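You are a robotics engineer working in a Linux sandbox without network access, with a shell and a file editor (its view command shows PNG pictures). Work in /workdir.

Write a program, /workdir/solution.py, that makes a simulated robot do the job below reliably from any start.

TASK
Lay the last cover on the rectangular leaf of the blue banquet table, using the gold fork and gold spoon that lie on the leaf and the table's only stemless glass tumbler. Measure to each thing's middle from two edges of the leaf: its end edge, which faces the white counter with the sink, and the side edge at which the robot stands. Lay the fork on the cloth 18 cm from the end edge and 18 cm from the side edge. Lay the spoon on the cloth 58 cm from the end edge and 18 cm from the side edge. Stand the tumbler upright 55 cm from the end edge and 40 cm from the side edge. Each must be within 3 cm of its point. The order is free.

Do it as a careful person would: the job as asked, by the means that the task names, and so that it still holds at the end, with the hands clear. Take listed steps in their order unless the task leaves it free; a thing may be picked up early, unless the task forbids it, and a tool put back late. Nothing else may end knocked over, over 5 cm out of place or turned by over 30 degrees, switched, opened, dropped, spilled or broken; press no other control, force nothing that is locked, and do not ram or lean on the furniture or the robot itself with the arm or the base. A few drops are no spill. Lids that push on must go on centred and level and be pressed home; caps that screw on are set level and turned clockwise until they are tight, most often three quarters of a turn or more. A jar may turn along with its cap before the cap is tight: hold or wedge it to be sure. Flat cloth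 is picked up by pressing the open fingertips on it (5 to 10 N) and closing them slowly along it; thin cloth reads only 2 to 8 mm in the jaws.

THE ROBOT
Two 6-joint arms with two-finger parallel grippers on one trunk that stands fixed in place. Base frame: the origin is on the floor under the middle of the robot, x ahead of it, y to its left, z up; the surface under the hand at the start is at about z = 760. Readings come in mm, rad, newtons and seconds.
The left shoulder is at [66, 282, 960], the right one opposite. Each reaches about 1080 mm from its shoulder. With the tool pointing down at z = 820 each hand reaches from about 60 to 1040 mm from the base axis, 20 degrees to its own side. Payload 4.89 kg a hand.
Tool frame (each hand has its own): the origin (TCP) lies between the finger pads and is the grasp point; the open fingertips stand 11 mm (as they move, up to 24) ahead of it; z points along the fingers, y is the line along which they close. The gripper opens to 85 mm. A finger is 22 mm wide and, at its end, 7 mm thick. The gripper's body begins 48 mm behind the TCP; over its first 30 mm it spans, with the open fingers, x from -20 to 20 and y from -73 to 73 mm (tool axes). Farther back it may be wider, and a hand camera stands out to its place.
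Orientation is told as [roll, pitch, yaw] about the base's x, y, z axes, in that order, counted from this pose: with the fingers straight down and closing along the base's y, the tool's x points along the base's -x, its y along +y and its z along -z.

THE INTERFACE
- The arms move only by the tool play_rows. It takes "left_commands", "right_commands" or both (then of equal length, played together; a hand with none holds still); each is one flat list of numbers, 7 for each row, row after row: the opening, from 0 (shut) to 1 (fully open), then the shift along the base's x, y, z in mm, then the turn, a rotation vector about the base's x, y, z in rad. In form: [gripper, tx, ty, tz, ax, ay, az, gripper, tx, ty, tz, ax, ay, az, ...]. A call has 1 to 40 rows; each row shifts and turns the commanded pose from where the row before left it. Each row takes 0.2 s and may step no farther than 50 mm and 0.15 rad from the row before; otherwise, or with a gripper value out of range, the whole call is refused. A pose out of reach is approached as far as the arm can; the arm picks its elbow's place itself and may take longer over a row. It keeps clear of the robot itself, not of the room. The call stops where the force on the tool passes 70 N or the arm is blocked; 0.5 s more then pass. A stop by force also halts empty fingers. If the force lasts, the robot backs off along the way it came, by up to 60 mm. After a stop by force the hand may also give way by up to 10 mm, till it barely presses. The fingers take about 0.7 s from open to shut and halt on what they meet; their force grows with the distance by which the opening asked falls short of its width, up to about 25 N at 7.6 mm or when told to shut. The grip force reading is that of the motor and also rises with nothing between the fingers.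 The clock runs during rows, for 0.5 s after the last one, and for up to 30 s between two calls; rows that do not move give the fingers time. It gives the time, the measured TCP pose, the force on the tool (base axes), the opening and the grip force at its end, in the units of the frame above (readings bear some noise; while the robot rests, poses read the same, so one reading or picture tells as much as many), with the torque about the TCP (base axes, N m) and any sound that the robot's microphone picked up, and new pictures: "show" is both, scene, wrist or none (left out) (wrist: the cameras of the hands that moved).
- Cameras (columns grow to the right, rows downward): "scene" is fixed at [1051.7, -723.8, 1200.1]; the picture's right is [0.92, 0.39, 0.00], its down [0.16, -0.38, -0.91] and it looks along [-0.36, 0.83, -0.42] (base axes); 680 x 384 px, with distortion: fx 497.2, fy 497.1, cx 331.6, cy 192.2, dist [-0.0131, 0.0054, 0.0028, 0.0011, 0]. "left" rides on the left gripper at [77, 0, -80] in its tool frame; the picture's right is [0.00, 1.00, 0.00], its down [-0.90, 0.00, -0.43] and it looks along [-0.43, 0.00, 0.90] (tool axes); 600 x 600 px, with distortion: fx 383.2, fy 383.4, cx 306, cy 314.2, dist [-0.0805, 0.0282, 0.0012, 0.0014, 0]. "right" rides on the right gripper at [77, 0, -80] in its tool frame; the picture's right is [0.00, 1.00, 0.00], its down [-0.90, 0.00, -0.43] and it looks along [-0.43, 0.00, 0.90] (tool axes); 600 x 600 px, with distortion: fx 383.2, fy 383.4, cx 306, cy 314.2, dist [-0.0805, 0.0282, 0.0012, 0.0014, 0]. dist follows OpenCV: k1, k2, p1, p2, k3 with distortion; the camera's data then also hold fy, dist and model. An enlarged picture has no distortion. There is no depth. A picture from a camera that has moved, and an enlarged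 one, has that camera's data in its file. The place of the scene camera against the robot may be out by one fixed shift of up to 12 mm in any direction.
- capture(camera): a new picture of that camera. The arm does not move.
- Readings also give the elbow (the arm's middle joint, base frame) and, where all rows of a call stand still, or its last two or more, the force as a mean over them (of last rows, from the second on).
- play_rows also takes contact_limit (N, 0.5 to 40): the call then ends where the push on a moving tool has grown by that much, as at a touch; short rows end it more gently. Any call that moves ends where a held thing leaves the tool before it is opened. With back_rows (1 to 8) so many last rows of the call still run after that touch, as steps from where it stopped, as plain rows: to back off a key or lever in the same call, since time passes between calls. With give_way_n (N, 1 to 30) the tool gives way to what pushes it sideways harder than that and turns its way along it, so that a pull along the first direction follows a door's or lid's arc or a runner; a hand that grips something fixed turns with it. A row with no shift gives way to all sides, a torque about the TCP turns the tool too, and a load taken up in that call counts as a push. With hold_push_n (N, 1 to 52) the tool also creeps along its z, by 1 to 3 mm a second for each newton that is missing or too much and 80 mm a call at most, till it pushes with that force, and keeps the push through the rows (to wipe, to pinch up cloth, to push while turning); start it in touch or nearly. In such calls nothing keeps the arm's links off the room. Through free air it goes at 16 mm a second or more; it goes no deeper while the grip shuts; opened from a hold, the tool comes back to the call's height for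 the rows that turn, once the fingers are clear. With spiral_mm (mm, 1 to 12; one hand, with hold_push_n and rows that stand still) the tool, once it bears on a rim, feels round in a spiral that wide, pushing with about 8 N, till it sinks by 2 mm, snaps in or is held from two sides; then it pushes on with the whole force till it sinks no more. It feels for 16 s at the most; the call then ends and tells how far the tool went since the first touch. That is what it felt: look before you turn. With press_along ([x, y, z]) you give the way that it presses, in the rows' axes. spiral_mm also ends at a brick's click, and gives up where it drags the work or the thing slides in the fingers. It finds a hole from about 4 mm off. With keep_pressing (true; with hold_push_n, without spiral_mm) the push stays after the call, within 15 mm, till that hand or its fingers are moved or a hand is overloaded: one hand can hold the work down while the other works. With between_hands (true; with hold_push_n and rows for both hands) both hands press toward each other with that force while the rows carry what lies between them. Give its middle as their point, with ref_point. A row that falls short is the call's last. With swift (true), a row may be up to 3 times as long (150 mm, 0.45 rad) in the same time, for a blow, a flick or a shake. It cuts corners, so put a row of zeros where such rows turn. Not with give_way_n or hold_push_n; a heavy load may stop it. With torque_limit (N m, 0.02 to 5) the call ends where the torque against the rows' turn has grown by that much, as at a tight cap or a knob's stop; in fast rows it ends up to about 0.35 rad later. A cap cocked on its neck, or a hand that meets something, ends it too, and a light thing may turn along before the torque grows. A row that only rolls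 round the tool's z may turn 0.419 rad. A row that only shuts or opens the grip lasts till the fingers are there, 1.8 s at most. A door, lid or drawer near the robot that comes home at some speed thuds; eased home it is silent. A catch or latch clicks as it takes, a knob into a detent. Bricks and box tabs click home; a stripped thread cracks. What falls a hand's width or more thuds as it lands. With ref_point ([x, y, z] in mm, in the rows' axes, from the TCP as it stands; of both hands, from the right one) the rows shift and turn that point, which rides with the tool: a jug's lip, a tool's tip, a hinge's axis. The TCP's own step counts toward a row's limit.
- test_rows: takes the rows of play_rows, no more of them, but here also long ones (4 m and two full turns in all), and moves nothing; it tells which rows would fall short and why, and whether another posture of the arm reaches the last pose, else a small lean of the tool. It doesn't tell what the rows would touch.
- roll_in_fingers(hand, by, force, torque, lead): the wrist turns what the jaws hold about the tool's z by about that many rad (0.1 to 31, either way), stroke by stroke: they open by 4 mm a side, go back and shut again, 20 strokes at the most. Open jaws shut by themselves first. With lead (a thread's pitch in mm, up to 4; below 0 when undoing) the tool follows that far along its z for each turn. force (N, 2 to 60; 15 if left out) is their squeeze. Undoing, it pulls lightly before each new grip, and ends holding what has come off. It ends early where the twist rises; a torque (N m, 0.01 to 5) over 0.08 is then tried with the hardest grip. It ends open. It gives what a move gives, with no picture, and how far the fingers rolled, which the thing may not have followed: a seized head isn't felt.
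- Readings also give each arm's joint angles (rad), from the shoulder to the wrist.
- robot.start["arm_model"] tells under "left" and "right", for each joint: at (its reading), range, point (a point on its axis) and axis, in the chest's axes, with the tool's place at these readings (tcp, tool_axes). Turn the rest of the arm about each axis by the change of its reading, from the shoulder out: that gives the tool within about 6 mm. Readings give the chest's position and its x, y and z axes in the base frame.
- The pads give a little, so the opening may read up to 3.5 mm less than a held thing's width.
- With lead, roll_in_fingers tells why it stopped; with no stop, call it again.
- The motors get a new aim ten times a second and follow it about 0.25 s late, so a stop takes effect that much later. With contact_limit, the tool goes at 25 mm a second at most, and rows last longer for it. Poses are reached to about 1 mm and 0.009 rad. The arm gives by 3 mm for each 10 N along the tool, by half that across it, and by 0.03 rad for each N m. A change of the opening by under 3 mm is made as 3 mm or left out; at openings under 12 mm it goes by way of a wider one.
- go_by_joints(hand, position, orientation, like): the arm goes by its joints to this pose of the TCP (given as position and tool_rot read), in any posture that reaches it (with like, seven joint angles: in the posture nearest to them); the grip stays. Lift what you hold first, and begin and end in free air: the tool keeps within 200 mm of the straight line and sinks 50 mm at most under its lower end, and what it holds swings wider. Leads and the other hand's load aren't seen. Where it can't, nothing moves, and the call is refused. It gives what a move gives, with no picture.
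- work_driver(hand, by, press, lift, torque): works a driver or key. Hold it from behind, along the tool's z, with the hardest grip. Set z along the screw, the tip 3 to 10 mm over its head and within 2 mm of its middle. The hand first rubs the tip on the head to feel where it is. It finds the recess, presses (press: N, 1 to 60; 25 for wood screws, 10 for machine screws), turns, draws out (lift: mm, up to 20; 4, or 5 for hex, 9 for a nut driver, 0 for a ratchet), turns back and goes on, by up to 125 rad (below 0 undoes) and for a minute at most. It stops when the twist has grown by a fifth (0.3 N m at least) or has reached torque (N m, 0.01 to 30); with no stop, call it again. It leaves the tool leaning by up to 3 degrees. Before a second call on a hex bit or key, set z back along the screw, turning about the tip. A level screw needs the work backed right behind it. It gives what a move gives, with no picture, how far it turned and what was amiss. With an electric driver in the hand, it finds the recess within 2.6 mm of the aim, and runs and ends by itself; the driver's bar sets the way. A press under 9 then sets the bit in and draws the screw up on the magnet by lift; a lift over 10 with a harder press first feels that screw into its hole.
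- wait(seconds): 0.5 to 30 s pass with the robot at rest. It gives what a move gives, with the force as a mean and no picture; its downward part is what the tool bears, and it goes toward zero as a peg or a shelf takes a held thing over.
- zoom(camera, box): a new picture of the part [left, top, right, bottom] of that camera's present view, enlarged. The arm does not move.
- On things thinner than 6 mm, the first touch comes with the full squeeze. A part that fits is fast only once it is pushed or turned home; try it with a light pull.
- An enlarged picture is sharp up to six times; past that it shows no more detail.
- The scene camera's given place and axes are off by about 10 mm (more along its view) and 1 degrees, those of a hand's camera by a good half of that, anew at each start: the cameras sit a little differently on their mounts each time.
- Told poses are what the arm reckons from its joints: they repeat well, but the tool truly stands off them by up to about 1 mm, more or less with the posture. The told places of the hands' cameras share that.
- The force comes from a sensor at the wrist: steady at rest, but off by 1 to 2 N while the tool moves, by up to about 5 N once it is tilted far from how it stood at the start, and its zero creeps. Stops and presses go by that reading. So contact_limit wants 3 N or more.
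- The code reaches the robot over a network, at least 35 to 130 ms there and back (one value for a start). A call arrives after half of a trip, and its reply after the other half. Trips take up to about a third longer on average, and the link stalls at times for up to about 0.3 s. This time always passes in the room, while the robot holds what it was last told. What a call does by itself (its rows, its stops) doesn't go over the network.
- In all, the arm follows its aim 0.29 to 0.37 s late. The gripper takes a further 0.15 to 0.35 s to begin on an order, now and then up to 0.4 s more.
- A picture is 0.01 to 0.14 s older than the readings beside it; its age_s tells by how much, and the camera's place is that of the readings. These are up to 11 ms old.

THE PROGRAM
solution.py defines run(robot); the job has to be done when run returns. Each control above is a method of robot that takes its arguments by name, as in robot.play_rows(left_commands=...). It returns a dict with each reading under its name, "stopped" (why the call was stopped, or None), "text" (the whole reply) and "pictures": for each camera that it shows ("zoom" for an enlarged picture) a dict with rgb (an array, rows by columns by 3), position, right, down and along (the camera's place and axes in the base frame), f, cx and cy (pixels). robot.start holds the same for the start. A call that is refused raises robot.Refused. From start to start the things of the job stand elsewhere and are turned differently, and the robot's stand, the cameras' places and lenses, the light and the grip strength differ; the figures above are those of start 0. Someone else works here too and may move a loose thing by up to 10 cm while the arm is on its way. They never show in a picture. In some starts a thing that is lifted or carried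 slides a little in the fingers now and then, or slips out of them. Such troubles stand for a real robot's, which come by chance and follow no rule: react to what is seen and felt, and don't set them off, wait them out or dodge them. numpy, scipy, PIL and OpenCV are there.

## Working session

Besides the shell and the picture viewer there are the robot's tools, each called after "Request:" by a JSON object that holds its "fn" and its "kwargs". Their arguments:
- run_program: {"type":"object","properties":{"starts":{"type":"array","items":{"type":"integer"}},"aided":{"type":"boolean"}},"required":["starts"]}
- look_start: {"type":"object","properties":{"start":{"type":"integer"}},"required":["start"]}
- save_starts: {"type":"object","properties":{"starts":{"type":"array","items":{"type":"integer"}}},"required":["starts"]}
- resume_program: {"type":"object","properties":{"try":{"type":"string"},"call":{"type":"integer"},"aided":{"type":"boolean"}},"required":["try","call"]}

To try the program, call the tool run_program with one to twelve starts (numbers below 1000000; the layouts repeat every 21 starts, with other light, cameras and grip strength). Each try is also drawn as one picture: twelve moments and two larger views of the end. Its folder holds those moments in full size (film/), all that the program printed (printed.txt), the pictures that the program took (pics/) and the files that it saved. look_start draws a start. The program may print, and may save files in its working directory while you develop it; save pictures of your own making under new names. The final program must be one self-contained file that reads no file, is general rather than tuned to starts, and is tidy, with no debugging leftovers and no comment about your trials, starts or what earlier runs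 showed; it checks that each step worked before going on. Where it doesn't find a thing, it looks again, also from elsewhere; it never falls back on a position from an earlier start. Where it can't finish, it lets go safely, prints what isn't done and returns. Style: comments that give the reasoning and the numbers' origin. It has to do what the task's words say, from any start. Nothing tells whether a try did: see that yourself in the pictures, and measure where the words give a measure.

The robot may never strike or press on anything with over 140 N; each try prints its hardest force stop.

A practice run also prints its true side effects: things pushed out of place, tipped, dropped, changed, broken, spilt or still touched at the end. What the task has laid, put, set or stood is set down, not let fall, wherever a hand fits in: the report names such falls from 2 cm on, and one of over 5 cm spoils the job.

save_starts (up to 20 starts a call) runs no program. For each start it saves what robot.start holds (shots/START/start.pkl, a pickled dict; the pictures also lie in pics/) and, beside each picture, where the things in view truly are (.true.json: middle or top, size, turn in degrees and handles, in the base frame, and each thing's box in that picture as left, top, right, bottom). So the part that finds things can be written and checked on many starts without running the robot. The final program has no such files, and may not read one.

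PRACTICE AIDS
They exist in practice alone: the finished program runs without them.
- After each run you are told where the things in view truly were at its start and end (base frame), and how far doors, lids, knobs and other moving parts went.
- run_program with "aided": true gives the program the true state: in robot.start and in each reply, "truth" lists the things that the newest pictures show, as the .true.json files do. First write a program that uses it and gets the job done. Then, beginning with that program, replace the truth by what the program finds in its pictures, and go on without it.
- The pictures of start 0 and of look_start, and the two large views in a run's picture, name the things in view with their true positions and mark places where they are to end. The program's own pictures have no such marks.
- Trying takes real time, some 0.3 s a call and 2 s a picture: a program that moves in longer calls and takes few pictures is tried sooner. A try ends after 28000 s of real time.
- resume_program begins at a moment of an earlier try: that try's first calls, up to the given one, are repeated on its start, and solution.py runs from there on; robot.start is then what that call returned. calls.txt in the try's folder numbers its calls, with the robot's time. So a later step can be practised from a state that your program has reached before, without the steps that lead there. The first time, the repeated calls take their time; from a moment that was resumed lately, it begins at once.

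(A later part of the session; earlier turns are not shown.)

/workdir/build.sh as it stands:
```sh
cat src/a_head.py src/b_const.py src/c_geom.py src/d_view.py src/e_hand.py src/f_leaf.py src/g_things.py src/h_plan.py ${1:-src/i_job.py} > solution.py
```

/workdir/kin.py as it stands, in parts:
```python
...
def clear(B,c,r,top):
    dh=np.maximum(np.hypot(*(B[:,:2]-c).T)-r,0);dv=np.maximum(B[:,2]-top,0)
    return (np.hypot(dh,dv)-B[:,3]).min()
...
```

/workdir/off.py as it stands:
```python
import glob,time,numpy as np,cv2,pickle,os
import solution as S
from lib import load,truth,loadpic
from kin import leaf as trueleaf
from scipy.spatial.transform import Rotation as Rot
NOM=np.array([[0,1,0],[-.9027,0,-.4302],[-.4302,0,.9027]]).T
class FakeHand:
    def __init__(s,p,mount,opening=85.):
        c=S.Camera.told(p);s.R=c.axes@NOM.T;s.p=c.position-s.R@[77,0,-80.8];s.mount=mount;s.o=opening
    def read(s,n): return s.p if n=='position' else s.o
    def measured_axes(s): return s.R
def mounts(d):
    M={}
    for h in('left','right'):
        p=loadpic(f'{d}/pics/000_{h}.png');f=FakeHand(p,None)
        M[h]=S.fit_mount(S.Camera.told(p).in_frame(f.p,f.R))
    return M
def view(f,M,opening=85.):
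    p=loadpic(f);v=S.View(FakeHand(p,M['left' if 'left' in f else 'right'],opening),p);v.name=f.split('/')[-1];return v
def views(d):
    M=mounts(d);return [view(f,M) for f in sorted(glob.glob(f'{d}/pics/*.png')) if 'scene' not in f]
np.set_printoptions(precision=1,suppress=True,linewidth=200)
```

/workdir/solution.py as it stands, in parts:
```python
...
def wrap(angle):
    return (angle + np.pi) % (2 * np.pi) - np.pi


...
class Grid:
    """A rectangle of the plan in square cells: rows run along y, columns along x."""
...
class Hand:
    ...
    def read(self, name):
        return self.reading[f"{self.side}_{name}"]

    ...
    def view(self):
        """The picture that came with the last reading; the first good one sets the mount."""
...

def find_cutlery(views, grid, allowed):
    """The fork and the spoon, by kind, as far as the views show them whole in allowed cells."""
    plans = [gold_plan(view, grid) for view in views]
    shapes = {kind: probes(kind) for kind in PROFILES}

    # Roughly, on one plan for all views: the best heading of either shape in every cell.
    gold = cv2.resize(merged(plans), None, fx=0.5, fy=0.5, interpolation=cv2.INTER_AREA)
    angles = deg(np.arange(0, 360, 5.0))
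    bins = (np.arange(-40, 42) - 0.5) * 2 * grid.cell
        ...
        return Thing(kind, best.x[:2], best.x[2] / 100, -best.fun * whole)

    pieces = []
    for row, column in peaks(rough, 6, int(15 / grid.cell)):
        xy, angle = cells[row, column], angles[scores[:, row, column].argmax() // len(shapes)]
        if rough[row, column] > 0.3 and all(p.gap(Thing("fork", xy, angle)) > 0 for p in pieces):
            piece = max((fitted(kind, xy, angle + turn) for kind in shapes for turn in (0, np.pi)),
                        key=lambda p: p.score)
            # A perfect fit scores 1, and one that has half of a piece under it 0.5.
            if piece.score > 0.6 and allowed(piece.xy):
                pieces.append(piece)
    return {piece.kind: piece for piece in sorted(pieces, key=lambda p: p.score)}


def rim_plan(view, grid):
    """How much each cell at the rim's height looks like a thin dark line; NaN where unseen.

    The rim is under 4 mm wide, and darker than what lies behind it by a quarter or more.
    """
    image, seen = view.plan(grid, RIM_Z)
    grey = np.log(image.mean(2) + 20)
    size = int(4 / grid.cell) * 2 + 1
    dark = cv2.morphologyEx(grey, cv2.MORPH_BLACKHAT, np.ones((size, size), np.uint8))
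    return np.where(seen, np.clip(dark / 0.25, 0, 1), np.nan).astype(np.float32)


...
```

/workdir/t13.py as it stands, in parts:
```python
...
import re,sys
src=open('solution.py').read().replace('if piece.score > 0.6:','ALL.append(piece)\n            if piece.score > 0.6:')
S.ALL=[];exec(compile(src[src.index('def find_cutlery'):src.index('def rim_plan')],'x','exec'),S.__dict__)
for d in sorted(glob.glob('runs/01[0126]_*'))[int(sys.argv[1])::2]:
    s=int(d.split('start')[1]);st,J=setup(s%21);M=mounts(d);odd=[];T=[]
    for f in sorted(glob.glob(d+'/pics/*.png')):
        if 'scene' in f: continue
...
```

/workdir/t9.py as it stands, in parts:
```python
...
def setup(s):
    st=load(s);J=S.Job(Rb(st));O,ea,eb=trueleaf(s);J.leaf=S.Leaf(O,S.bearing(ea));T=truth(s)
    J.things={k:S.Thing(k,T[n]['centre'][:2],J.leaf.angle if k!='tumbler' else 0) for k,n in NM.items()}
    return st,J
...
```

View /workdir/runs/019_start4216/film.png

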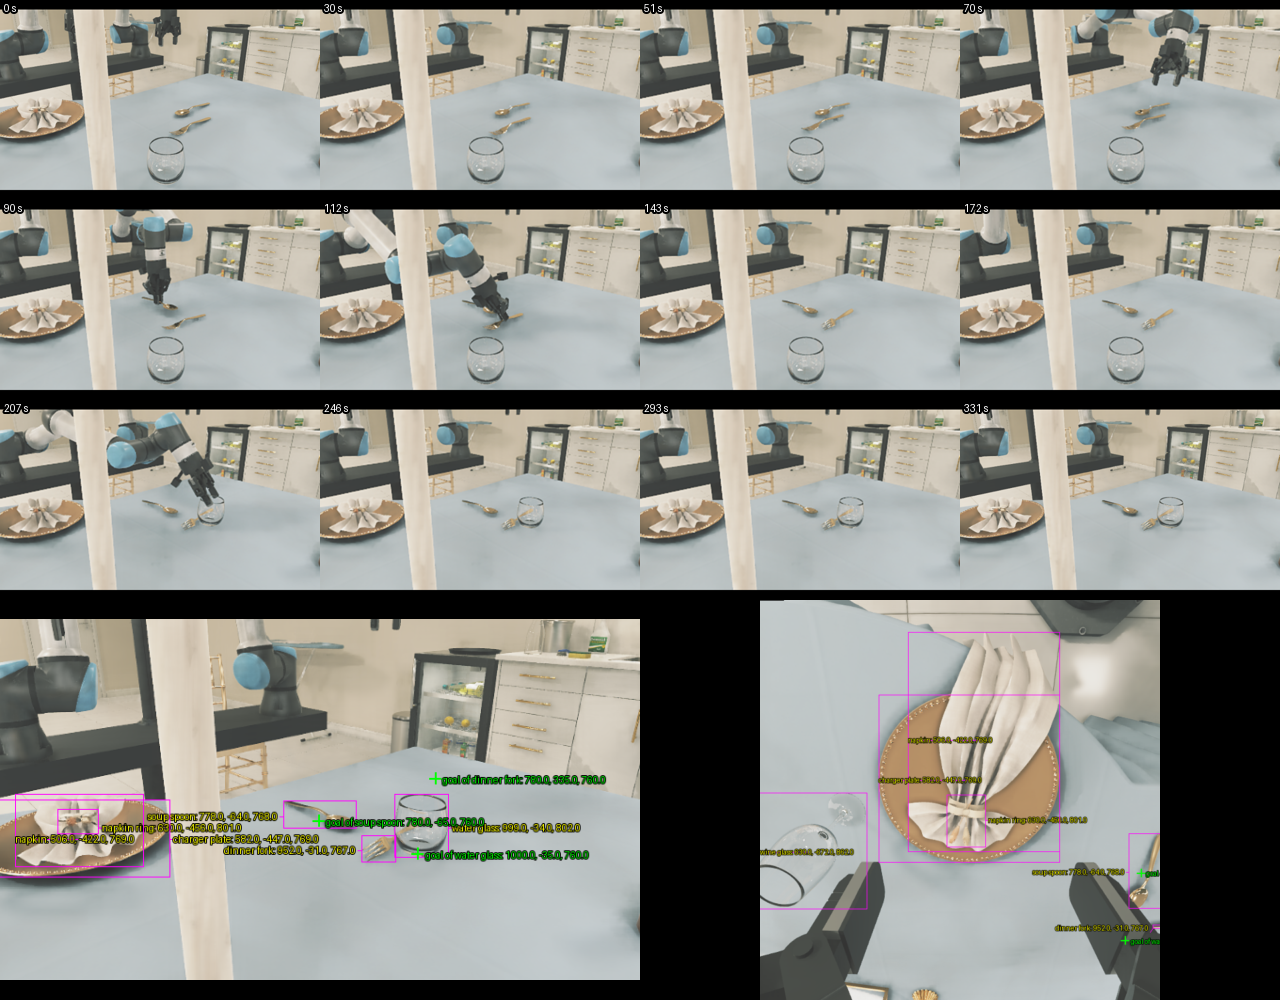

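```bash
cd /workdir && sh build.sh && python3 - <<'EOF'
from t9 import *
src=open('solution.py').read().replace('            # A perfect fit scores 1','            ALL.append(piece)\n            # A perfect fit scores 1')
S.ALL=[];exec(compile(src[src.index('def find_cutlery'):src.index('def rim_plan')],'x','exec'),S.__dict__)
d='runs/019_start4216';st,J=setup(16);M=mounts(d)
fs=[f for f in sorted(glob.glob(d+'/pics/*.png')) if 'scene' not in f]
for f in fs[10:48]:
    v=view(f,M);S.ALL.clear();S.find_cutlery([v],S.Grid((600,-400),(1250,450),1.5),J.on_leaf)
    print(v.name,v.camera.position.round(),[(p.kind[0],p.xy.round().tolist(),round(np.degrees(S.wrap(p.angle))),round(float(p.score),2)) for p in S.ALL if p.score>.3][:4])
EOF
```

```text
008_left.png [ 750.  376. 1180.] [('s', [885.0, 88.0], 93, 0.55), ('s', [885.0, 87.0], 93, 0.56), ('s', [884.0, 87.0], 94, 0.55)]
009_left.png [ 643.  132. 1180.] [('s', [886.0, 21.0], -90, 0.96), ('f', [972.0, -90.0], -90, 0.85)]
012_right.png [818. -94. 912.] [('f', [969.0, -89.0], -90, 0.84)]
013_right.png [880. -96. 850.] []
020_right.png [786. -95. 911.] [('f', [934.0, -90.0], -92, 0.85)]
023_left.png [915.  71. 914.] [('f', [936.0, -94.0], -91, 0.88)]
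024_left.png [933.  25. 852.] []
033_left.png [935. 121. 914.] [('f', [935.0, -86.0], -94, 0.88)]
035_left.png [890. 118. 956.] [('s', [884.0, 21.0], -90, 0.96), ('f', [935.0, -85.0], -94, 0.9)]
037_left.png [887. 108. 884.] [('s', [884.0, 23.0], -90, 0.89)]
047_left.png [683. -61. 954.] [('s', [779.0, -65.0], 0, 0.94)]
050_right.png [ 883. -110.  984.] [('f', [935.0, -83.0], -95, 0.78)]
052_right.png [903. -65. 917.] [('f', [935.0, -75.0], 88, 0.6), ('f', [936.0, -73.0], 87, 0.6), ('f', [935.0, -71.0], 85, 0.58), ('f', [936.0, -73.0], 87, 0.6)]
061_right.png [881.  -8. 986.] [('s', [945.0, -27.0], -84, 0.47), ('s', [945.0, -25.0], 104, 0.45), ('s', [945.0, -27.0], -84, 0.47), ('s', [945.0, -27.0], -84, 0.47)]
064_left.png [ 729.  112. 1180.] [('s', [781.0, -66.0], 0, 0.93), ('s', [946.0, -24.0], -85, 0.39)]
067_right.png [ 794. -177. 1178.] [('s', [947.0, -29.0], -85, 0.4), ('s', [945.0, -24.0], -86, 0.4), ('s', [947.0, -29.0], -85, 0.4), ('s', [963.0, -89.0], -80, 0.38)]
068_right.png [ 635. -134. 1178.] [('s', [778.0, -64.0], 0, 0.96), ('s', [938.0, -1.0], -89, 0.33)]
071_left.png [ 828.  303. 1180.] [('f', [948.0, -4.0], 103, 0.49), ('s', [943.0, 37.0], 98, 0.45)]
072_left.png [ 624.  291. 1180.] [('f', [775.0, -67.0], 179, 0.57), ('f', [783.0, -69.0], 172, 0.53), ('f', [775.0, -67.0], 179, 0.57), ('f', [712.0, -61.0], -8, 0.38)]
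075_right.png [ 782. -394. 1178.] []
076_right.png [ 833. -401. 1179.] []
079_left.png [ 624.  291. 1181.] [('f', [772.0, -67.0], 178, 0.57), ('f', [779.0, -70.0], 172, 0.53), ('f', [772.0, -68.0], 177, 0.57), ('f', [713.0, -62.0], -8, 0.38)]
081_right.png [ 635. -133. 1178.] [('s', [778.0, -64.0], 0, 0.96), ('s', [940.0, -15.0], -88, 0.33)]
082_right.png [ 783. -396. 1178.] []
084_right.png [ 833. -402. 1179.] []
085_right.png [ 793. -177. 1178.] [('s', [946.0, -29.0], -86, 0.41), ('s', [946.0, -29.0], -86, 0.41), ('s', [963.0, -89.0], -80, 0.38), ('s', [946.0, -29.0], -86, 0.41)]
088_left.png [ 828.  303. 1181.] [('s', [945.0, 13.0], 100, 0.44), ('s', [943.0, 36.0], 98, 0.45)]
090_right.png [ 937. -336.  978.] []
092_right.png [ 986. -335.  903.] []
101_right.png [ 854. -100.  977.] [('f', [943.0, 6.0], -83, 0.32), ('f', [942.0, 15.0], -84, 0.33), ('f', [958.0, -69.0], 105, 0.31)]
103_left.png [ 624.  290. 1181.] [('f', [772.0, -67.0], 178, 0.57), ('f', [781.0, -70.0], 172, 0.53), ('f', [773.0, -67.0], 177, 0.56), ('f', [712.0, -62.0], -8, 0.39)]
106_right.png [ 635. -134. 1177.] [('s', [778.0, -64.0], 0, 0.96), ('s', [940.0, -13.0], -88, 0.34)]
107_right.png [ 783. -396. 1177.] []
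108_right.png [ 833. -402. 1179.] []
110_right.png [ 794. -177. 1178.] [('s', [946.0, -29.0], -86, 0.4), ('s', [946.0, -29.0], -86, 0.41), ('s', [963.0, -90.0], -80, 0.38), ('s', [946.0, -30.0], -86, 0.41)]
112_left.png [ 828.  303. 1180.] [('s', [943.0, 37.0], 98, 0.45), ('s', [943.0, 39.0], 98, 0.45)]
115_right.png [ 695. -113. 1178.] [('s', [779.0, -64.0], 0, 0.95), ('s', [942.0, -19.0], -87, 0.33)]
116_right.png [ 796. -125. 1178.] [('s', [946.0, -29.0], -86, 0.43), ('f', [941.0, 32.0], 99, 0.37), ('s', [963.0, -90.0], -80, 0.39), ('s', [946.0, -29.0], -85, 0.43)]
```

```bash
cd /workdir && ls && cat build.sh final.sh && wc -l src/* && cat src/a_head* src/b_const* src/c_geom* src/d_view*
```

```text
build.sh
calib.py
final.sh
kin.py
lib.py
mont.py
off.py
pics
runs
sheet.py
shots
solution.py
src
start0
t10.py
t11.py
t12.py
t13.py
t2.py
t3.py
t4.py
t5.py
t6.py
t7.py
t8.py
t9.py
tmp
cat src/a_head.py src/b_const.py src/c_geom.py src/d_view.py src/e_hand.py src/f_leaf.py src/g_things.py src/h_plan.py ${1:-src/i_job.py} > solution.py
sh build.sh && grep -v '# DEBUG$' solution.py > tmp/final.py && cp tmp/final.py solution.py
   24 src/a_head.py
   69 src/b_const.py
   60 src/c_geom.py
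  188 src/d_view.py
  180 src/e_hand.py
  100 src/f_leaf.py
  176 src/g_things.py
  232 src/h_plan.py
  289 src/i_job.py
   14 src/z_probe.py
   11 src/z_survey.py
 1343 total
"""Lay the last cover: fork, spoon and tumbler at their points on the table's leaf.

Plan
  1. Correct each hand camera's mount from the outline of its own finger pads.
  2. Find the leaf's corner, then the three things, in pictures from both hands.
  3. Move one thing at a time: look again from close by, grip, carry it just over the
     cloth, set it down, and measure where it lies.  A piece that is too far to grip is
     first drawn nearer with the fingertips.
  4. Measure all three once more, and redo any that is off.

Lengths are in mm and angles in rad, in the base frame.  A hand's pose is
[x, y, z, yaw, lean, pitch]: yaw is the way its camera faces, lean tips the fingers
along their closing line, and pitch tips them forward, away from the camera.
"""
import itertools

import cv2
import numpy as np
from scipy.ndimage import map_coordinates
from scipy.optimize import least_squares, minimize
from scipy.spatial.transform import Rotation

deg = np.radians
UP = np.array([0.0, 0.0, 1.0])

# ---- The job, as the task gives it ----
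TABLE_Z = 760.0
# From the end edge and from the side edge.
GOALS = {"fork": (180.0, 180.0), "spoon": (580.0, 180.0), "tumbler": (550.0, 400.0)}
TOLERANCE = 30.0
MOST_MOVED = 100.0  # by someone else
# A thing is laid again well inside the tolerance, which leaves over half of it for the
# errors of the leaf's edges and of the cameras.
ACCEPTED_MISS, ACCEPTED_TURN = 12.0, deg(15)
# Three moves and a last look do the job; the rest is for slips and for things that are moved.
MAX_STEPS, MAX_SETBACKS = 30, 3

# ---- The hand, from the robot's description ----
FINGERS_DOWN = np.diag([-1.0, 1.0, -1.0])  # tool axes at zero roll, pitch and yaw
MAX_OPENING = 85.0
PAD_HALF_WIDTH = 11.0
PAD_THICKNESS = 7.0
PAD_LENGTH = 37.5  # measured in the hand's pictures
CAMERA_AT = np.array([77.0, 0.0, -80.0])
ROW_TIME, MAX_ROWS = 0.2, 40
ROW_TURN = 0.14  # just under the limit of 0.15 rad

# ---- The table, measured in pictures from above ----
LEAF_LENGTH = 700  # along the side edge
# Both edges run straight for this far from the corner; farther on the side edge meets the
# table's round part.
EDGE_SPAN = 600
# The hanging cloth stands out from the leaf by this much, at its end and at its side.
CLOTH_OVERHANG = (3.0, 17.0)
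# Wherever a wrist can come, nothing tall stands within these distances of the end edge and
# the side edge.  Beyond them are the next cover's stemmed glass, of 205 mm, and the mill.
FREE_PART = np.array([1145.0, 795.0])
TALL_Z = TABLE_Z + 205

# ---- The things, measured in close pictures ----
# Along a piece from its middle toward its head: the place, half its width, its height.
PROFILES = {
    "fork": ((-100, -90, -75, -45, -15, 0, 18, 30, 43, 55, 100),
             (2, 6, 7, 6, 4.3, 3, 3, 7, 12, 12.5, 12),
             (2, 3, 5, 8, 12, 13, 11, 8, 4, 2, 11)),
    "spoon": ((-100, -90, -75, -45, -15, 0, 20, 33, 45, 63, 80, 92, 100),
              (2, 6, 7, 6, 4.3, 3, 3, 6, 17, 21.5, 19, 12, 2),
              (2, 3, 5, 9, 14, 15, 13, 11, 12, 13, 14, 15, 16)),
}
CUTLERY_Z = TABLE_Z + 8  # half the height of a piece
RIM_Z, RIM_RADIUS, TUMBLER_RADIUS = TABLE_Z + 84, 36.5, 43.5

# ---- Moving ----
# In mm a second: the longest rows allowed; so slow that a thing that slips stays where it
# lands; and the most that the robot allows when it feels for a touch.
FREE_SPEED, CARRY_SPEED, FEEL_SPEED = 240.0, 70.0, 25.0
TRAVEL_Z = TALL_Z + 55  # the fingertips, 24 mm at most, then pass 30 mm over everything
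WRIST_ROOM = 190.0  # the wrist's housings, and 120 mm for a glass that has been moved
FINGER_ROOM = 25.0  # beside a thing that is set down, for a finger that opens
TIP_GAP = 2.0  # between fingertips and cloth: twice the error of a pose
LAST_CORRECTION = 6.0  # a plan is kept if a close look moves its grip by less than this

# ---- Looking ----
# Stations (x, y, z, pitch in degrees) of the left and the right hand, which together show all
# that is in reach.  The first look back, so that edges near the robot face away from them.
SURVEY = (((570, 60, 1095, -25), (570, -380, 1095, -25)),
          ((725, 300, 1095, -25), (725, -150, 1095, -25)),
          ((730, 260, 1130, 0), (730, -220, 1130, 0)),
          ((850, 260, 1130, 15), (850, -300, 1130, 15)))
# If they do not show the corner, they are gone through again from higher up and further aside.
SURVEY_SHIFTS = ((0, 0, 0), (-50, 80, 60), (-50, -80, 60))
# Points from the end edge and the side edge whose surroundings cover the leaf.
SEARCH = ((250, 120), (600, 120), (900, 280), (900, 560), (600, 450), (250, 450))


# ======================================================================================
# Geometry
# ======================================================================================

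def wrap(angle):
    return (angle + np.pi) % (2 * np.pi) - np.pi


def heading(angle):
    return np.array([np.cos(angle), np.sin(angle)])


def bearing(vector):
    return np.arctan2(vector[1], vector[0])


def distance(a, b):
    """Between two points, seen from above."""
    return np.hypot(a[0] - b[0], a[1] - b[1])


def left_of(vector):
    return np.array([-vector[1], vector[0]])


def at_height(xy, z):
    """Points of the plan, given a height."""
    xy = np.asarray(xy, float)
    return np.concatenate([xy, np.broadcast_to(z, xy.shape[:-1])[..., None]], -1)


def tool_axes(pose):
    yaw, lean, pitch = pose[3:]
    return Rotation.from_euler("ZXY", [yaw, lean, -pitch]).as_matrix() @ FINGERS_DOWN


def shifted(pose, shift):
    return np.r_[pose[:3] + shift, pose[3:]]


def raised(pose, height):
    return shifted(pose, height * UP)


def tip_length(opening):
    """How far the fingertips stand ahead of the TCP.

    The pads swing on links of 57 mm, which gives the stated 11 mm open and 24 mm at most.
    """
    return 24.3 - 57.0 * (1 - np.sqrt(1 - ((opening - 12.0) / 114.0) ** 2))


def tip_corners(pose, opening):
    """The four outer corners of the fingertips, relative to the TCP."""
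    y = opening / 2 + PAD_THICKNESS
    corners = [(sx * PAD_HALF_WIDTH, sy * y, tip_length(opening))
               for sx in (-1, 1) for sy in (-1, 1)]
    return np.array(corners) @ tool_axes(pose).T


# ======================================================================================
# Pictures
# ======================================================================================

def sample(image, pixels, outside=np.nan):
    """The image's values at (column, row) positions."""
    return map_coordinates(image, [pixels[..., 1], pixels[..., 0]], order=1, cval=outside)


class Camera:
    """A lens at a place; the columns of axes are the picture's right, down and along."""

    def __init__(self, picture, position, axes):
        self.picture, self.position, self.axes = picture, position, axes

    @classmethod
    def told(cls, picture):
        axes = np.array([picture["right"], picture["down"], picture["along"]], float).T
        return cls(picture, np.array(picture["position"], float), axes)

    def corrected(self, mount):
        """The camera shifted and turned by six numbers, in its own axes."""
        return Camera(self.picture, self.position + self.axes @ mount[:3],
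                      self.axes @ Rotation.from_rotvec(mount[3:]).as_matrix())

    def in_frame(self, origin, axes):
        return Camera(self.picture, axes.T @ (self.position - origin), axes.T @ self.axes)

    def project(self, points):
        lens = self.picture
        local = (points - self.position) @ self.axes
        depth = np.maximum(local[..., 2], 1e-3)
        x, y = local[..., 0] / depth, local[..., 1] / depth
        # The lens polynomial holds only in and near the picture; send the rest far outside.
        lost = x * x + y * y > 2.5
        x, y = np.where(lost, 3.0, x), np.where(lost, 3.0, y)
        k1, k2, p1, p2, k3 = lens.get("dist", np.zeros(5))
        r2 = x * x + y * y
        radial = 1 + r2 * (k1 + r2 * (k2 + r2 * k3))
        u = x * radial + 2 * p1 * x * y + p2 * (r2 + 2 * x * x)
        v = y * radial + p1 * (r2 + 2 * y * y) + 2 * p2 * x * y
        return np.stack([lens["f"] * u + lens["cx"],
                         lens.get("fy", lens["f"]) * v + lens["cy"]], -1)


def pad_outline():
    """Points on the edges of the open pads that the hand's camera sees against the room.

    Returns the points and their edges' directions in the tool frame.  The ends of the
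    edges are left out, because the pads' corners are rounded.
    """
    x, y, tip = PAD_HALF_WIDTH, MAX_OPENING / 2, tip_length(MAX_OPENING)
    root = tip - PAD_LENGTH
    edges = [((x, y + 2.5, tip), (x, y + 6, tip), 4),
             ((x - 4, y, tip), (4 - x, y, tip), 8),
             ((-x, y, tip - 4), (-x, y, root + 1), 16),
             ((-x, y + 0.6, root), (-x, y + 2.6, root), 3)]
    points, directions = [], []
    for (start, end, count), side in itertools.product(edges, (1, -1)):
        start, end = np.multiply(start, (1, side, 1)), np.multiply(end, (1, side, 1))
        points += list(np.linspace(start, end, count))
        directions += [(end - start) / np.linalg.norm(end - start)] * count
    return np.array(points), np.array(directions)


def fit_mount(camera):
    """The mount's error, from a camera given in the tool frame; None if the pads don't fit.

    The told place is out by several mm, more than the open jaws have to spare round the
    tumbler.  At the pads one mm is over three pixels, so they show that error well.
    """
    grey = camera.picture["rgb"].astype(np.float32).mean(2)
    points, directions = pad_outline()
    middles = np.sign(points[:, 1:2]) * [0, MAX_OPENING / 2 + 3, 0] - [0, 0, 8]

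    def outline(cam):
        pixels = cam.project(points)
        normals = (cam.project(points + 0.1 * directions) - pixels)[:, ::-1] * [1, -1]
        normals *= np.sign(((pixels - cam.project(middles)) * normals).sum(1))[:, None]
        return pixels, normals / np.linalg.norm(normals, axis=1)[:, None]

    # First the shift alone, on a grid of some three times the stated spread: the pads are
    # darker than whatever lies behind them.
    across, along = np.arange(-15, 15.1), np.arange(-24, 24.1, 1.5)
    shifts = np.stack(np.meshgrid(across, across, along), -1).reshape(-1, 3)
    pixels = camera.project(points[::2] - (shifts @ camera.axes.T)[:, None])
    step = 3 * outline(camera)[1][::2]
    soft = cv2.GaussianBlur(np.log(grey + 20), (0, 0), 2.5)
    contrast = np.nan_to_num(sample(soft, pixels + step) - sample(soft, pixels - step))
    mount = np.r_[shifts[np.clip(contrast, -0.3, 0.4).mean(1).argmax()], 0, 0, 0]

    # Then all six numbers, on the sharpest step within so many pixels of each point, held by
    # the stated spread.  A step under 6 grey levels is grain; a good one is right to 0.5 pixels.
    spread = np.array([4, 4, 7, 0.007, 0.007, 0.007])
    sharp = cv2.GaussianBlur(grey, (0, 0), 0.8)
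    for reach in (6, 3, 2):
        pixels, normals = outline(camera.corrected(mount))
        offsets = np.arange(-reach, reach + 0.01, 0.1)
        scan = pixels[:, None] + offsets[:, None] * normals[:, None]
        step = 0.7 * normals[:, None]
        rise = np.nan_to_num(sample(sharp, scan + step) - sample(sharp, scan - step))
        best = rise.argmax(1)
        seen = (rise.max(1) > 6) & (best > 0) & (best < len(offsets) - 1)
        edge = pixels + offsets[best, None] * normals

        def misses(m):
            return ((camera.corrected(m).project(points) - edge) * normals).sum(1)[seen]

        mount = least_squares(lambda m: np.r_[misses(m) / 0.5, m / spread], mount,
                              loss="soft_l1", x_scale=spread).x
    return mount if (abs(misses(mount)) < 0.7).sum() > 0.6 * len(points) else None


class Grid:
    """A rectangle of the plan in square cells: rows run along y, columns along x."""

    def __init__(self, low, high, cell):
        self.low, self.cell = np.asarray(low, float), cell
        self.points = np.stack(np.meshgrid(np.arange(low[0], high[0], cell),
                                           np.arange(low[1], high[1], cell)), -1)

    def sample(self, image, xy):
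        return sample(image, (xy - self.low) / self.cell)


class View:
    """A picture from a hand's camera, with the mount corrected and the fingers masked."""

    def __init__(self, hand, picture):
        self.camera = Camera.told(picture)
        if hand.mount is not None:
            self.camera = self.camera.corrected(hand.mount)
        self.rgb = picture["rgb"].astype(np.float32)
        height, width = self.rgb.shape[:2]
        self.clear = np.full((height, width), 255, np.uint8)
        on_tool = self.camera.in_frame(np.array(hand.read("position")), hand.measured_axes())
        # The outlines of a finger and its links in the tool frame, with 2 mm to spare.
        half, tip = hand.read("opening") / 2, tip_length(hand.read("opening"))
        finger = np.array([(13, half - 1, tip + 2), (13, half + 9, tip + 2), (-13, half - 1, tip),
                           (9, half + 16, tip - 6), (-13, half - 2, tip - 40)])
        knuckle = np.array([(15, half + 17, tip - 28), (15, half + 48, tip - 38)])
        for side in (-1, 1):
            front = on_tool.project(finger * [1, side, 1])
            back = on_tool.project(knuckle * [1, side, 1])
            foot = (front[-1, 0] - side * 25, height)
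            for part in (np.vstack([front, foot, back[0]]),
                         np.vstack([back, foot, (width / 2 + side * width, height + 150)])):
                cv2.fillConvexPoly(self.clear, cv2.convexHull(part.astype(np.int32)), 0)
        palm = on_tool.project(np.array([-17.0, 0.0, -46.0]))
        self.clear[int(palm[1]):] = 0

    def plan(self, grid, z):
        """The picture laid on the level plane at z, and where it shows that plane."""
        pixels = self.camera.project(at_height(grid.points, z)).astype(np.float32)
        image = cv2.remap(self.rgb, pixels, None, cv2.INTER_LINEAR, borderMode=cv2.BORDER_REPLICATE)
        seen = cv2.remap(self.clear, pixels, None, cv2.INTER_NEAREST) > 0
        # Beyond 70 degrees from straight down, things are too foreshortened to measure.
        eye = self.camera.position
        near = np.linalg.norm(grid.points - eye[:2], axis=2) < np.tan(deg(70)) * (eye[2] - z)
        return image, seen & near

    def onto(self, points, z):
        """Where points appear in the plan at height z."""
        eye = self.camera.position
        return eye[:2] + (points[..., :2] - eye[:2]) * (eye[2] - z) / (eye[2] - points[..., 2:])


def warmth(image):
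    """Red over blue, whatever the brightness: least for the cloth, then the floor, then gold."""
    return (image[..., 0] - image[..., 2]) / (image.mean(2) + 20)


def merged(maps):
    """The mean of several plans, each with NaN where it shows nothing."""
    maps = np.array(maps)
    return (np.nansum(maps, 0) / np.maximum(np.isfinite(maps).sum(0), 1)).astype(np.float32)


def peaks(score, count, apart):
    """The (row, column) of the highest points of a map, at least so many cells apart."""
    score, found = score.copy(), []
    for _ in range(count):
        row, column = np.unravel_index(score.argmax(), score.shape)
        found.append((row, column))
        cv2.circle(score, (int(column), int(row)), apart, -1.0, -1)
    return found
```

```bash
cd /workdir && cat src/g_things* src/e_hand*
```

```text
# ======================================================================================
# Finding the things
# ======================================================================================

class Thing:
    """Where one of the three things is; a piece of cutlery's head points along angle."""

    def __init__(self, kind, xy, angle=0.0, score=0.0):
        self.kind, self.xy, self.angle, self.score = kind, np.asarray(xy, float), angle, score

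    def placed(self, local):
        """Points given in the thing's own frame, in the base frame."""
        axes = np.array([heading(self.angle), left_of(heading(self.angle))])
        return np.c_[self.xy + local[:, :2] @ axes, TABLE_Z + local[:, 2]]

    def discs(self):
        """Upright cylinders that cover the thing: rows of x, y, top and radius."""
        if self.kind == "tumbler":
            return np.array([[*self.xy, RIM_Z, TUMBLER_RADIUS]])
        along = np.linspace(-95, 95, 20)
        half_width, height = (np.interp(along, PROFILES[self.kind][0], row)
                              for row in PROFILES[self.kind][1:])
        return np.c_[self.placed(np.c_[along, 0 * along, height]), np.maximum(half_width, 6)]

    def gap(self, other):
        """The free distance between two things, seen from above."""
        mine, theirs = self.discs()[:, None], other.discs()
        apart = np.linalg.norm((mine - theirs)[..., :2], axis=2)
        return (apart - mine[..., 3] - theirs[:, 3]).min()


def probes(kind):
    """Points on a piece and just beside it, with weights that add up to +1 and to -1.

    Every cross-section counts alike, so that a bowl alone does not pass for a spoon.
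    """
    along, half_width, height = PROFILES[kind]
    grid = Grid((-112, -32), (113, 33), 2.0)
    inside = abs(grid.points[..., 1]) <= np.interp(grid.points[..., 0], along, half_width, -1, -1)
    gap = grid.cell * cv2.distanceTransform((~inside).astype(np.uint8), cv2.DIST_L2, 3)
    beside = (gap > 2) & (gap < 11)
    points = grid.points[inside | beside]
    share = inside / np.maximum(inside.sum(0), 1)
    weights = share / share.sum() - beside / beside.sum()
    return np.c_[points, np.interp(points[:, 0], along, height)], weights[inside | beside]


def gold_plan(view, grid):
    """How much warmer each cell is than the cloth round it, from 0 to 1; NaN where unseen."""
    image, seen = view.plan(grid, CUTLERY_Z)
    if not seen.any():
        return np.full(seen.shape, np.nan, np.float32)
    tone = warmth(image)
    # The cloth's tone is the median over 120 mm, of which a spoon's bowl fills a fifth.
    # Creases and grain stay within 0.04 of that, and gold lies some 0.2 or more over it.
    levels = np.clip(128 + 200 * np.where(seen, tone, np.median(tone[seen])), 0, 255)
    cloth = (cv2.medianBlur(levels.astype(np.uint8), int(60 / grid.cell) * 2 + 1) - 128.0) / 200
    return np.where(seen, np.clip((tone - cloth - 0.04) / 0.15, 0, 1), np.nan).astype(np.float32)


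def find_cutlery(views, grid, allowed):
    """The fork and the spoon, by kind, as far as the views show them whole in allowed cells."""
    plans = [gold_plan(view, grid) for view in views]
    shapes = {kind: probes(kind) for kind in PROFILES}

    # Roughly, on one plan for all views: the best heading of either shape in every cell.
    gold = cv2.resize(merged(plans), None, fx=0.5, fy=0.5, interpolation=cv2.INTER_AREA)
    angles = deg(np.arange(0, 360, 5.0))
    bins = (np.arange(-40, 42) - 0.5) * 2 * grid.cell
    scores = []
    for angle, (points, weights) in itertools.product(angles, shapes.values()):
        x, y, _ = Thing(None, (0, 0), angle).placed(points).T
        scores.append(cv2.filter2D(gold, -1, np.histogram2d(y, x, bins, weights=weights)[0],
                                   borderType=cv2.BORDER_CONSTANT))
    scores = np.array(scores)
    cells = grid.points[::2, ::2][:gold.shape[0], :gold.shape[1]]
    rough = scores.max(0) * allowed(cells)

    def fitted(kind, xy, angle):
        """The best place near a guess, with the piece's heights taken into each view."""
        points, weights = shapes[kind]

        def seen_gold(x, among):
            spots = Thing(kind, x[:2], x[2] / 100).placed(points)
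            return np.array([grid.sample(plan, view.onto(spots, CUTLERY_Z))
                             for view, plan in among])

        x = np.r_[xy, 100 * angle]
        shares = np.isfinite(seen_gold(x, zip(views, plans))).mean(1)
        among = [(views[i], plans[i]) for i in np.argsort(-shares)[:3]]
        best = minimize(lambda x: -merged(seen_gold(x, among)) @ weights, x, method="Nelder-Mead",
                        options=dict(initial_simplex=x + 5 * np.eye(4, 3), xatol=0.3, fatol=0.003))
        seen = np.isfinite(seen_gold(best.x, among)).any(0)
        whole = min(seen[weights > 0].mean(), seen[weights < 0].mean()) > 0.92
        return Thing(kind, best.x[:2], best.x[2] / 100, -best.fun * whole)

    pieces = []
    for row, column in peaks(rough, 6, int(15 / grid.cell)):
        xy, angle = cells[row, column], angles[scores[:, row, column].argmax() // len(shapes)]
        if rough[row, column] > 0.3 and all(p.gap(Thing("fork", xy, angle)) > 0 for p in pieces):
            piece = max((fitted(kind, xy, angle + turn) for kind in shapes for turn in (0, np.pi)),
                        key=lambda p: p.score)
            # A perfect fit scores 1, and one that has half of a piece under it 0.5.
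            if piece.score > 0.6 and allowed(piece.xy):
                pieces.append(piece)
    return {piece.kind: piece for piece in sorted(pieces, key=lambda p: p.score)}


def rim_plan(view, grid):
    """How much each cell at the rim's height looks like a thin dark line; NaN where unseen.

    The rim is under 4 mm wide, and darker than what lies behind it by a quarter or more.
    """
    image, seen = view.plan(grid, RIM_Z)
    grey = np.log(image.mean(2) + 20)
    size = int(4 / grid.cell) * 2 + 1
    dark = cv2.morphologyEx(grey, cv2.MORPH_BLACKHAT, np.ones((size, size), np.uint8))
    return np.where(seen, np.clip(dark / 0.25, 0, 1), np.nan).astype(np.float32)


def find_tumbler(views, grid, allowed):
    """The tumbler, or None.

    Clear glass shows little, but its rim is a dark line.  Only a rim of this size at this
    height is a circle of the right radius in the plan, which leaves out the stemmed glasses.
    """
    plans = [rim_plan(view, grid) for view in views]
    span = np.arange(-36, 37) * grid.cell
    off_rim = abs(np.hypot(span, span[:, None]) - RIM_RADIUS)
    on, beside = off_rim < 2.5, abs(off_rim - 7) < 2
    ring = on / on.sum() - beside / beside.sum()
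    rough = cv2.filter2D(merged(plans), -1, ring) * allowed(grid.points)
    spokes = heading(deg(np.arange(0, 360, 5.0))).T
    radii = RIM_RADIUS + np.arange(-6, 6.1, 0.5)

    def circle(plan, xy):
        """The rim's middle in one view and the share of it that shows; None if under half."""
        for _ in range(2):
            dark = grid.sample(plan, xy + spokes[:, None] * radii[:, None])
            dark = cv2.blur(np.nan_to_num(dark), (5, 1))
            seen = dark.max(1) > 0.25
            if seen.mean() < 0.55:
                return None
            rim = (xy + spokes * radii[dark.argmax(1), None])[seen]
            fit = least_squares(lambda x: np.linalg.norm(rim - x[:2], axis=1) - x[2],
                                [*xy, RIM_RADIUS], loss="cauchy")
            xy = fit.x[:2]
        share = (abs(fit.fun) < 1.2).sum() / len(spokes)
        return (xy, share) if share > 0.5 and abs(fit.x[2] - RIM_RADIUS) < 2.5 else None

    found = []
    for cell in peaks(rough, 4, int(20 / grid.cell)):
        circles = [c for c in (circle(plan, grid.points[cell]) for plan in plans) if c]
        if circles:
            middles, shares = zip(*circles)
            found.append(Thing("tumbler", np.average(middles, 0, shares), score=sum(shares)))
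    return max(found, key=lambda thing: thing.score, default=None)


def still_there(view, thing):
    """Whether a view from just over a thing, which hides part of it, shows it in its place.

    Bare cloth gives no contrast and a piece in its place nearly 1, so the limit lies midway.
    """
    grid = Grid(thing.xy - 130, thing.xy + 130, 1.0)
    if thing.kind == "tumbler":
        seen = find_tumbler([view], grid, lambda xy: 1.0)
        log("     last look", seen and ((seen.xy - thing.xy).round(1), round(seen.score, 2)))  # DEBUG
        return seen is not None and np.linalg.norm(seen.xy - thing.xy) < 6
    points, weights = probes(thing.kind)
    gold = grid.sample(gold_plan(view, grid), view.onto(thing.placed(points), CUTLERY_Z))
    on, beside = (gold[part & np.isfinite(gold)] for part in (weights > 0, weights < 0))
    log("     last look", on.size, round(on.mean() - beside.mean(), 2))  # DEBUG
    return on.size > 0 and on.mean() - beside.mean() > 0.45


# ======================================================================================
# Arms
# ======================================================================================

class Setback(Exception):
    """A step did not go as planned; the message says what was seen or felt."""


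class Hand:
    """One arm with its gripper and camera."""

    def __init__(self, robot, side):
        self.robot, self.side = robot, side
        self.outward = 1 if side == "left" else -1
        self.reading = robot.start
        self.opening = MAX_OPENING
        self.mount = None

        # The arm is two links in an upright plane and a wrist that is set off beside it.
        model = robot.start["arm_model"][side]
        chest, origin = np.array(robot.start["chest axes"]), robot.start["chest position"]
        points, axes = np.array(model["point"]) @ chest + origin, np.array(model["axis"]) @ chest
        wrist = points[5] + axes[5] * ((points[6] - points[5]) @ axes[5])
        self.base = np.r_[points[0, :2], points[1, 2]]
        self.wrist_offset = (wrist - self.base) @ axes[1]
        self.upper_arm, self.forearm, self.wrist_link = (
            np.linalg.norm(np.cross(link, axes[1]))
            for link in (points[3] - points[1], points[4] - points[3], wrist - points[4]))
        self.tool_length = np.linalg.norm(np.array(model["tcp"]) @ chest + origin - wrist)
        self.pose = self.measured_pose()

    def read(self, name):
        return self.reading[f"{self.side}_{name}"]

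    def measured_axes(self):
        return Rotation.from_euler("xyz", self.read("tool_rot")).as_matrix() @ FINGERS_DOWN

    def measured_pose(self):
        turn = Rotation.from_matrix(self.measured_axes() @ FINGERS_DOWN)
        yaw, lean, pitch = turn.as_euler("ZXY")
        return self.unwound(np.r_[self.read("position"), yaw, lean, -pitch])

    def outlook(self, point):
        """The direction from the arm's base to a point."""
        return bearing(point[:2] - self.base[:2])

    def unwound(self, pose):
        """The same pose, its yaw counted from the middle of the last joint's range."""
        middle = self.outlook(pose)
        return np.r_[pose[:3], middle + wrap(pose[3] - middle), pose[4:]]

    def joints(self, pose):
        """The arm at a pose: reach to spare, last joint's angle, and its bends' places."""
        axes = tool_axes(pose)
        wrist = pose[:3] - self.tool_length * axes[:, 2]
        radius = max(np.linalg.norm((wrist - self.base)[:2]), abs(self.wrist_offset))
        ahead = at_height(heading(self.outlook(wrist) - np.arcsin(self.wrist_offset / radius)), 0)
        beside = at_height(left_of(ahead), 0)
        link = np.cross(axes[:, 2], beside)
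        link /= np.linalg.norm(link)
        knuckle = wrist - self.wrist_link * link
        forearm_end = knuckle - self.wrist_offset * beside
        spare = self.upper_arm + self.forearm - np.linalg.norm(forearm_end - self.base)
        roll = np.arctan2(link @ axes[:, 1], -link @ axes[:, 0])
        return spare, roll, np.array([forearm_end, knuckle, wrist])

    def reaches(self, pose):
        """Whether the pose is in reach, with room for a last correction.

        The last joint has its stops at 2.97 rad either way.
        """
        spare, roll, _ = self.joints(pose)
        return spare >= LAST_CORRECTION and abs(roll) < 2.7

    def drawn_in(self, pose):
        """The pose, moved toward the arm's base until it is 2 mm within reach."""
        for _ in range(5):
            short = 2.0 - self.joints(pose)[0]
            if short < 0.1:
                break
            pose = shifted(pose, at_height(-short * heading(self.outlook(pose)), 0))
        return pose

    def path(self, start, targets, speed):
        """One pose a row through the targets, easing in and out."""
        step = speed * ROW_TIME
        turn = min(step / 200, ROW_TURN)  # a piece's ends then swing at half that speed
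        poses, last = [], self.unwound(start)
        for target in map(self.unwound, targets):
            # Where the straight line leaves the arm's reach, the way follows its border.
            way = np.array([self.drawn_in(pose) for pose in np.linspace(last, target, 12)])
            change = np.diff(way, axis=0)
            rows = np.r_[0, np.cumsum(np.maximum(np.linalg.norm(change[:, :3], axis=1) / step,
                                                 np.linalg.norm(change[:, 3:], axis=1) / turn))]
            if rows[-1] > 0.01:
                count = int(np.ceil(rows[-1]))
                marks = np.r_[np.arange(0.5, count), count] * rows[-1] / count
                poses += list(np.array([np.interp(marks, rows, column) for column in way.T]).T)
            last = target
        return poses

    def rows(self, poses):
        """The commands that lead from the present pose through these."""
        numbers = []
        for before, after in zip([self.pose, *poses], poses):
            turn = Rotation.from_matrix(tool_axes(after) @ tool_axes(before).T).as_rotvec()
            numbers += [self.opening / MAX_OPENING, *(after - before)[:3], *turn]
        return [float(number) for number in numbers]

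    def move(self, *targets, speed=FREE_SPEED, **options):
        """Go through the targets; anything that stops the arm is a setback."""
        stopped = play({self: self.path(self.pose, targets, speed)}, **options)
        if stopped:
            raise Setback(f"the {self.side} hand was stopped: {stopped}")

    def feel(self, target, force):
        """Go slowly to the target or to a touch; returns the distance that is left."""
        play({self: self.path(self.pose, [target], FEEL_SPEED)}, contact_limit=force)
        return np.linalg.norm((self.measured_pose() - target)[:3])

    def grip(self, opening):
        """Drive the jaws to an opening, and return the one at which they halt."""
        self.opening = opening
        play({self: []}, settle=2)
        return self.read("opening")

    def way_to(self, target):
        """The path to a pose; one that leaves the hand's own room goes over the tallest things."""
        change = self.unwound(target) - self.pose
        targets = [target]
        if np.linalg.norm(change[:2]) > 80 or np.linalg.norm(change[3:]) > deg(30):
            targets = [raised(pose, max(TRAVEL_Z - pose[2], 0)) for pose in (self.pose, target)]
            targets.append(target)
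        return self.path(self.pose, targets, FREE_SPEED)

    def rest(self):
        """Go up and to the arm's own side, clear of the table and of the other arm."""
        stopped = play({self: self.way_to(np.array([500.0, 450 * self.outward, 1100, 0, 0, 0]))})
        if stopped:
            raise Setback(f"the {self.side} hand was stopped: {stopped}")

    def view(self):
        """The picture that came with the last reading; the first good one sets the mount."""
        picture = self.reading["pictures"][self.side]
        if self.mount is None:
            self.mount = fit_mount(Camera.told(picture).in_frame(np.array(self.read("position")),
                                                                 self.measured_axes()))
        return View(self, picture)


def play(paths, settle=0, show="none", **options):
    """Play the paths of one or both hands, then some still rows; returns any reason to stop."""
    count = max(len(path) for path in paths.values()) + settle
    paths = {hand: path + [(path or [hand.pose])[-1]] * (count - len(path))
             for hand, path in paths.items()}
    for first in range(0, count, MAX_ROWS):
        parts = {hand: path[first:first + MAX_ROWS] for hand, path in paths.items()}
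        commands = {f"{hand.side}_commands": hand.rows(part) for hand, part in parts.items()}
        reply = next(iter(paths)).robot.play_rows(
            **commands, **options, show=show if first + MAX_ROWS >= count else "none")
        for hand, part in parts.items():
            hand.reading = reply
            # Rows count from the commanded pose, which a stop brings back to the tool.
            hand.pose = hand.measured_pose() if reply["stopped"] else part[-1]
        if reply["stopped"]:
            return reply["stopped"]
    return None


def look_from(poses):
    """Take one or both hands to their poses with open jaws, and return what they see."""
    for hand in poses:
        hand.opening = MAX_OPENING
    # One still row lets the arm catch up: a picture may be older than its readings.
    stopped = play({hand: hand.way_to(pose) for hand, pose in poses.items()}, 1, "wrist")
    if stopped:
        raise Setback(f"an arm was stopped on its way: {stopped}")
    return [hand.view() for hand in poses]
```

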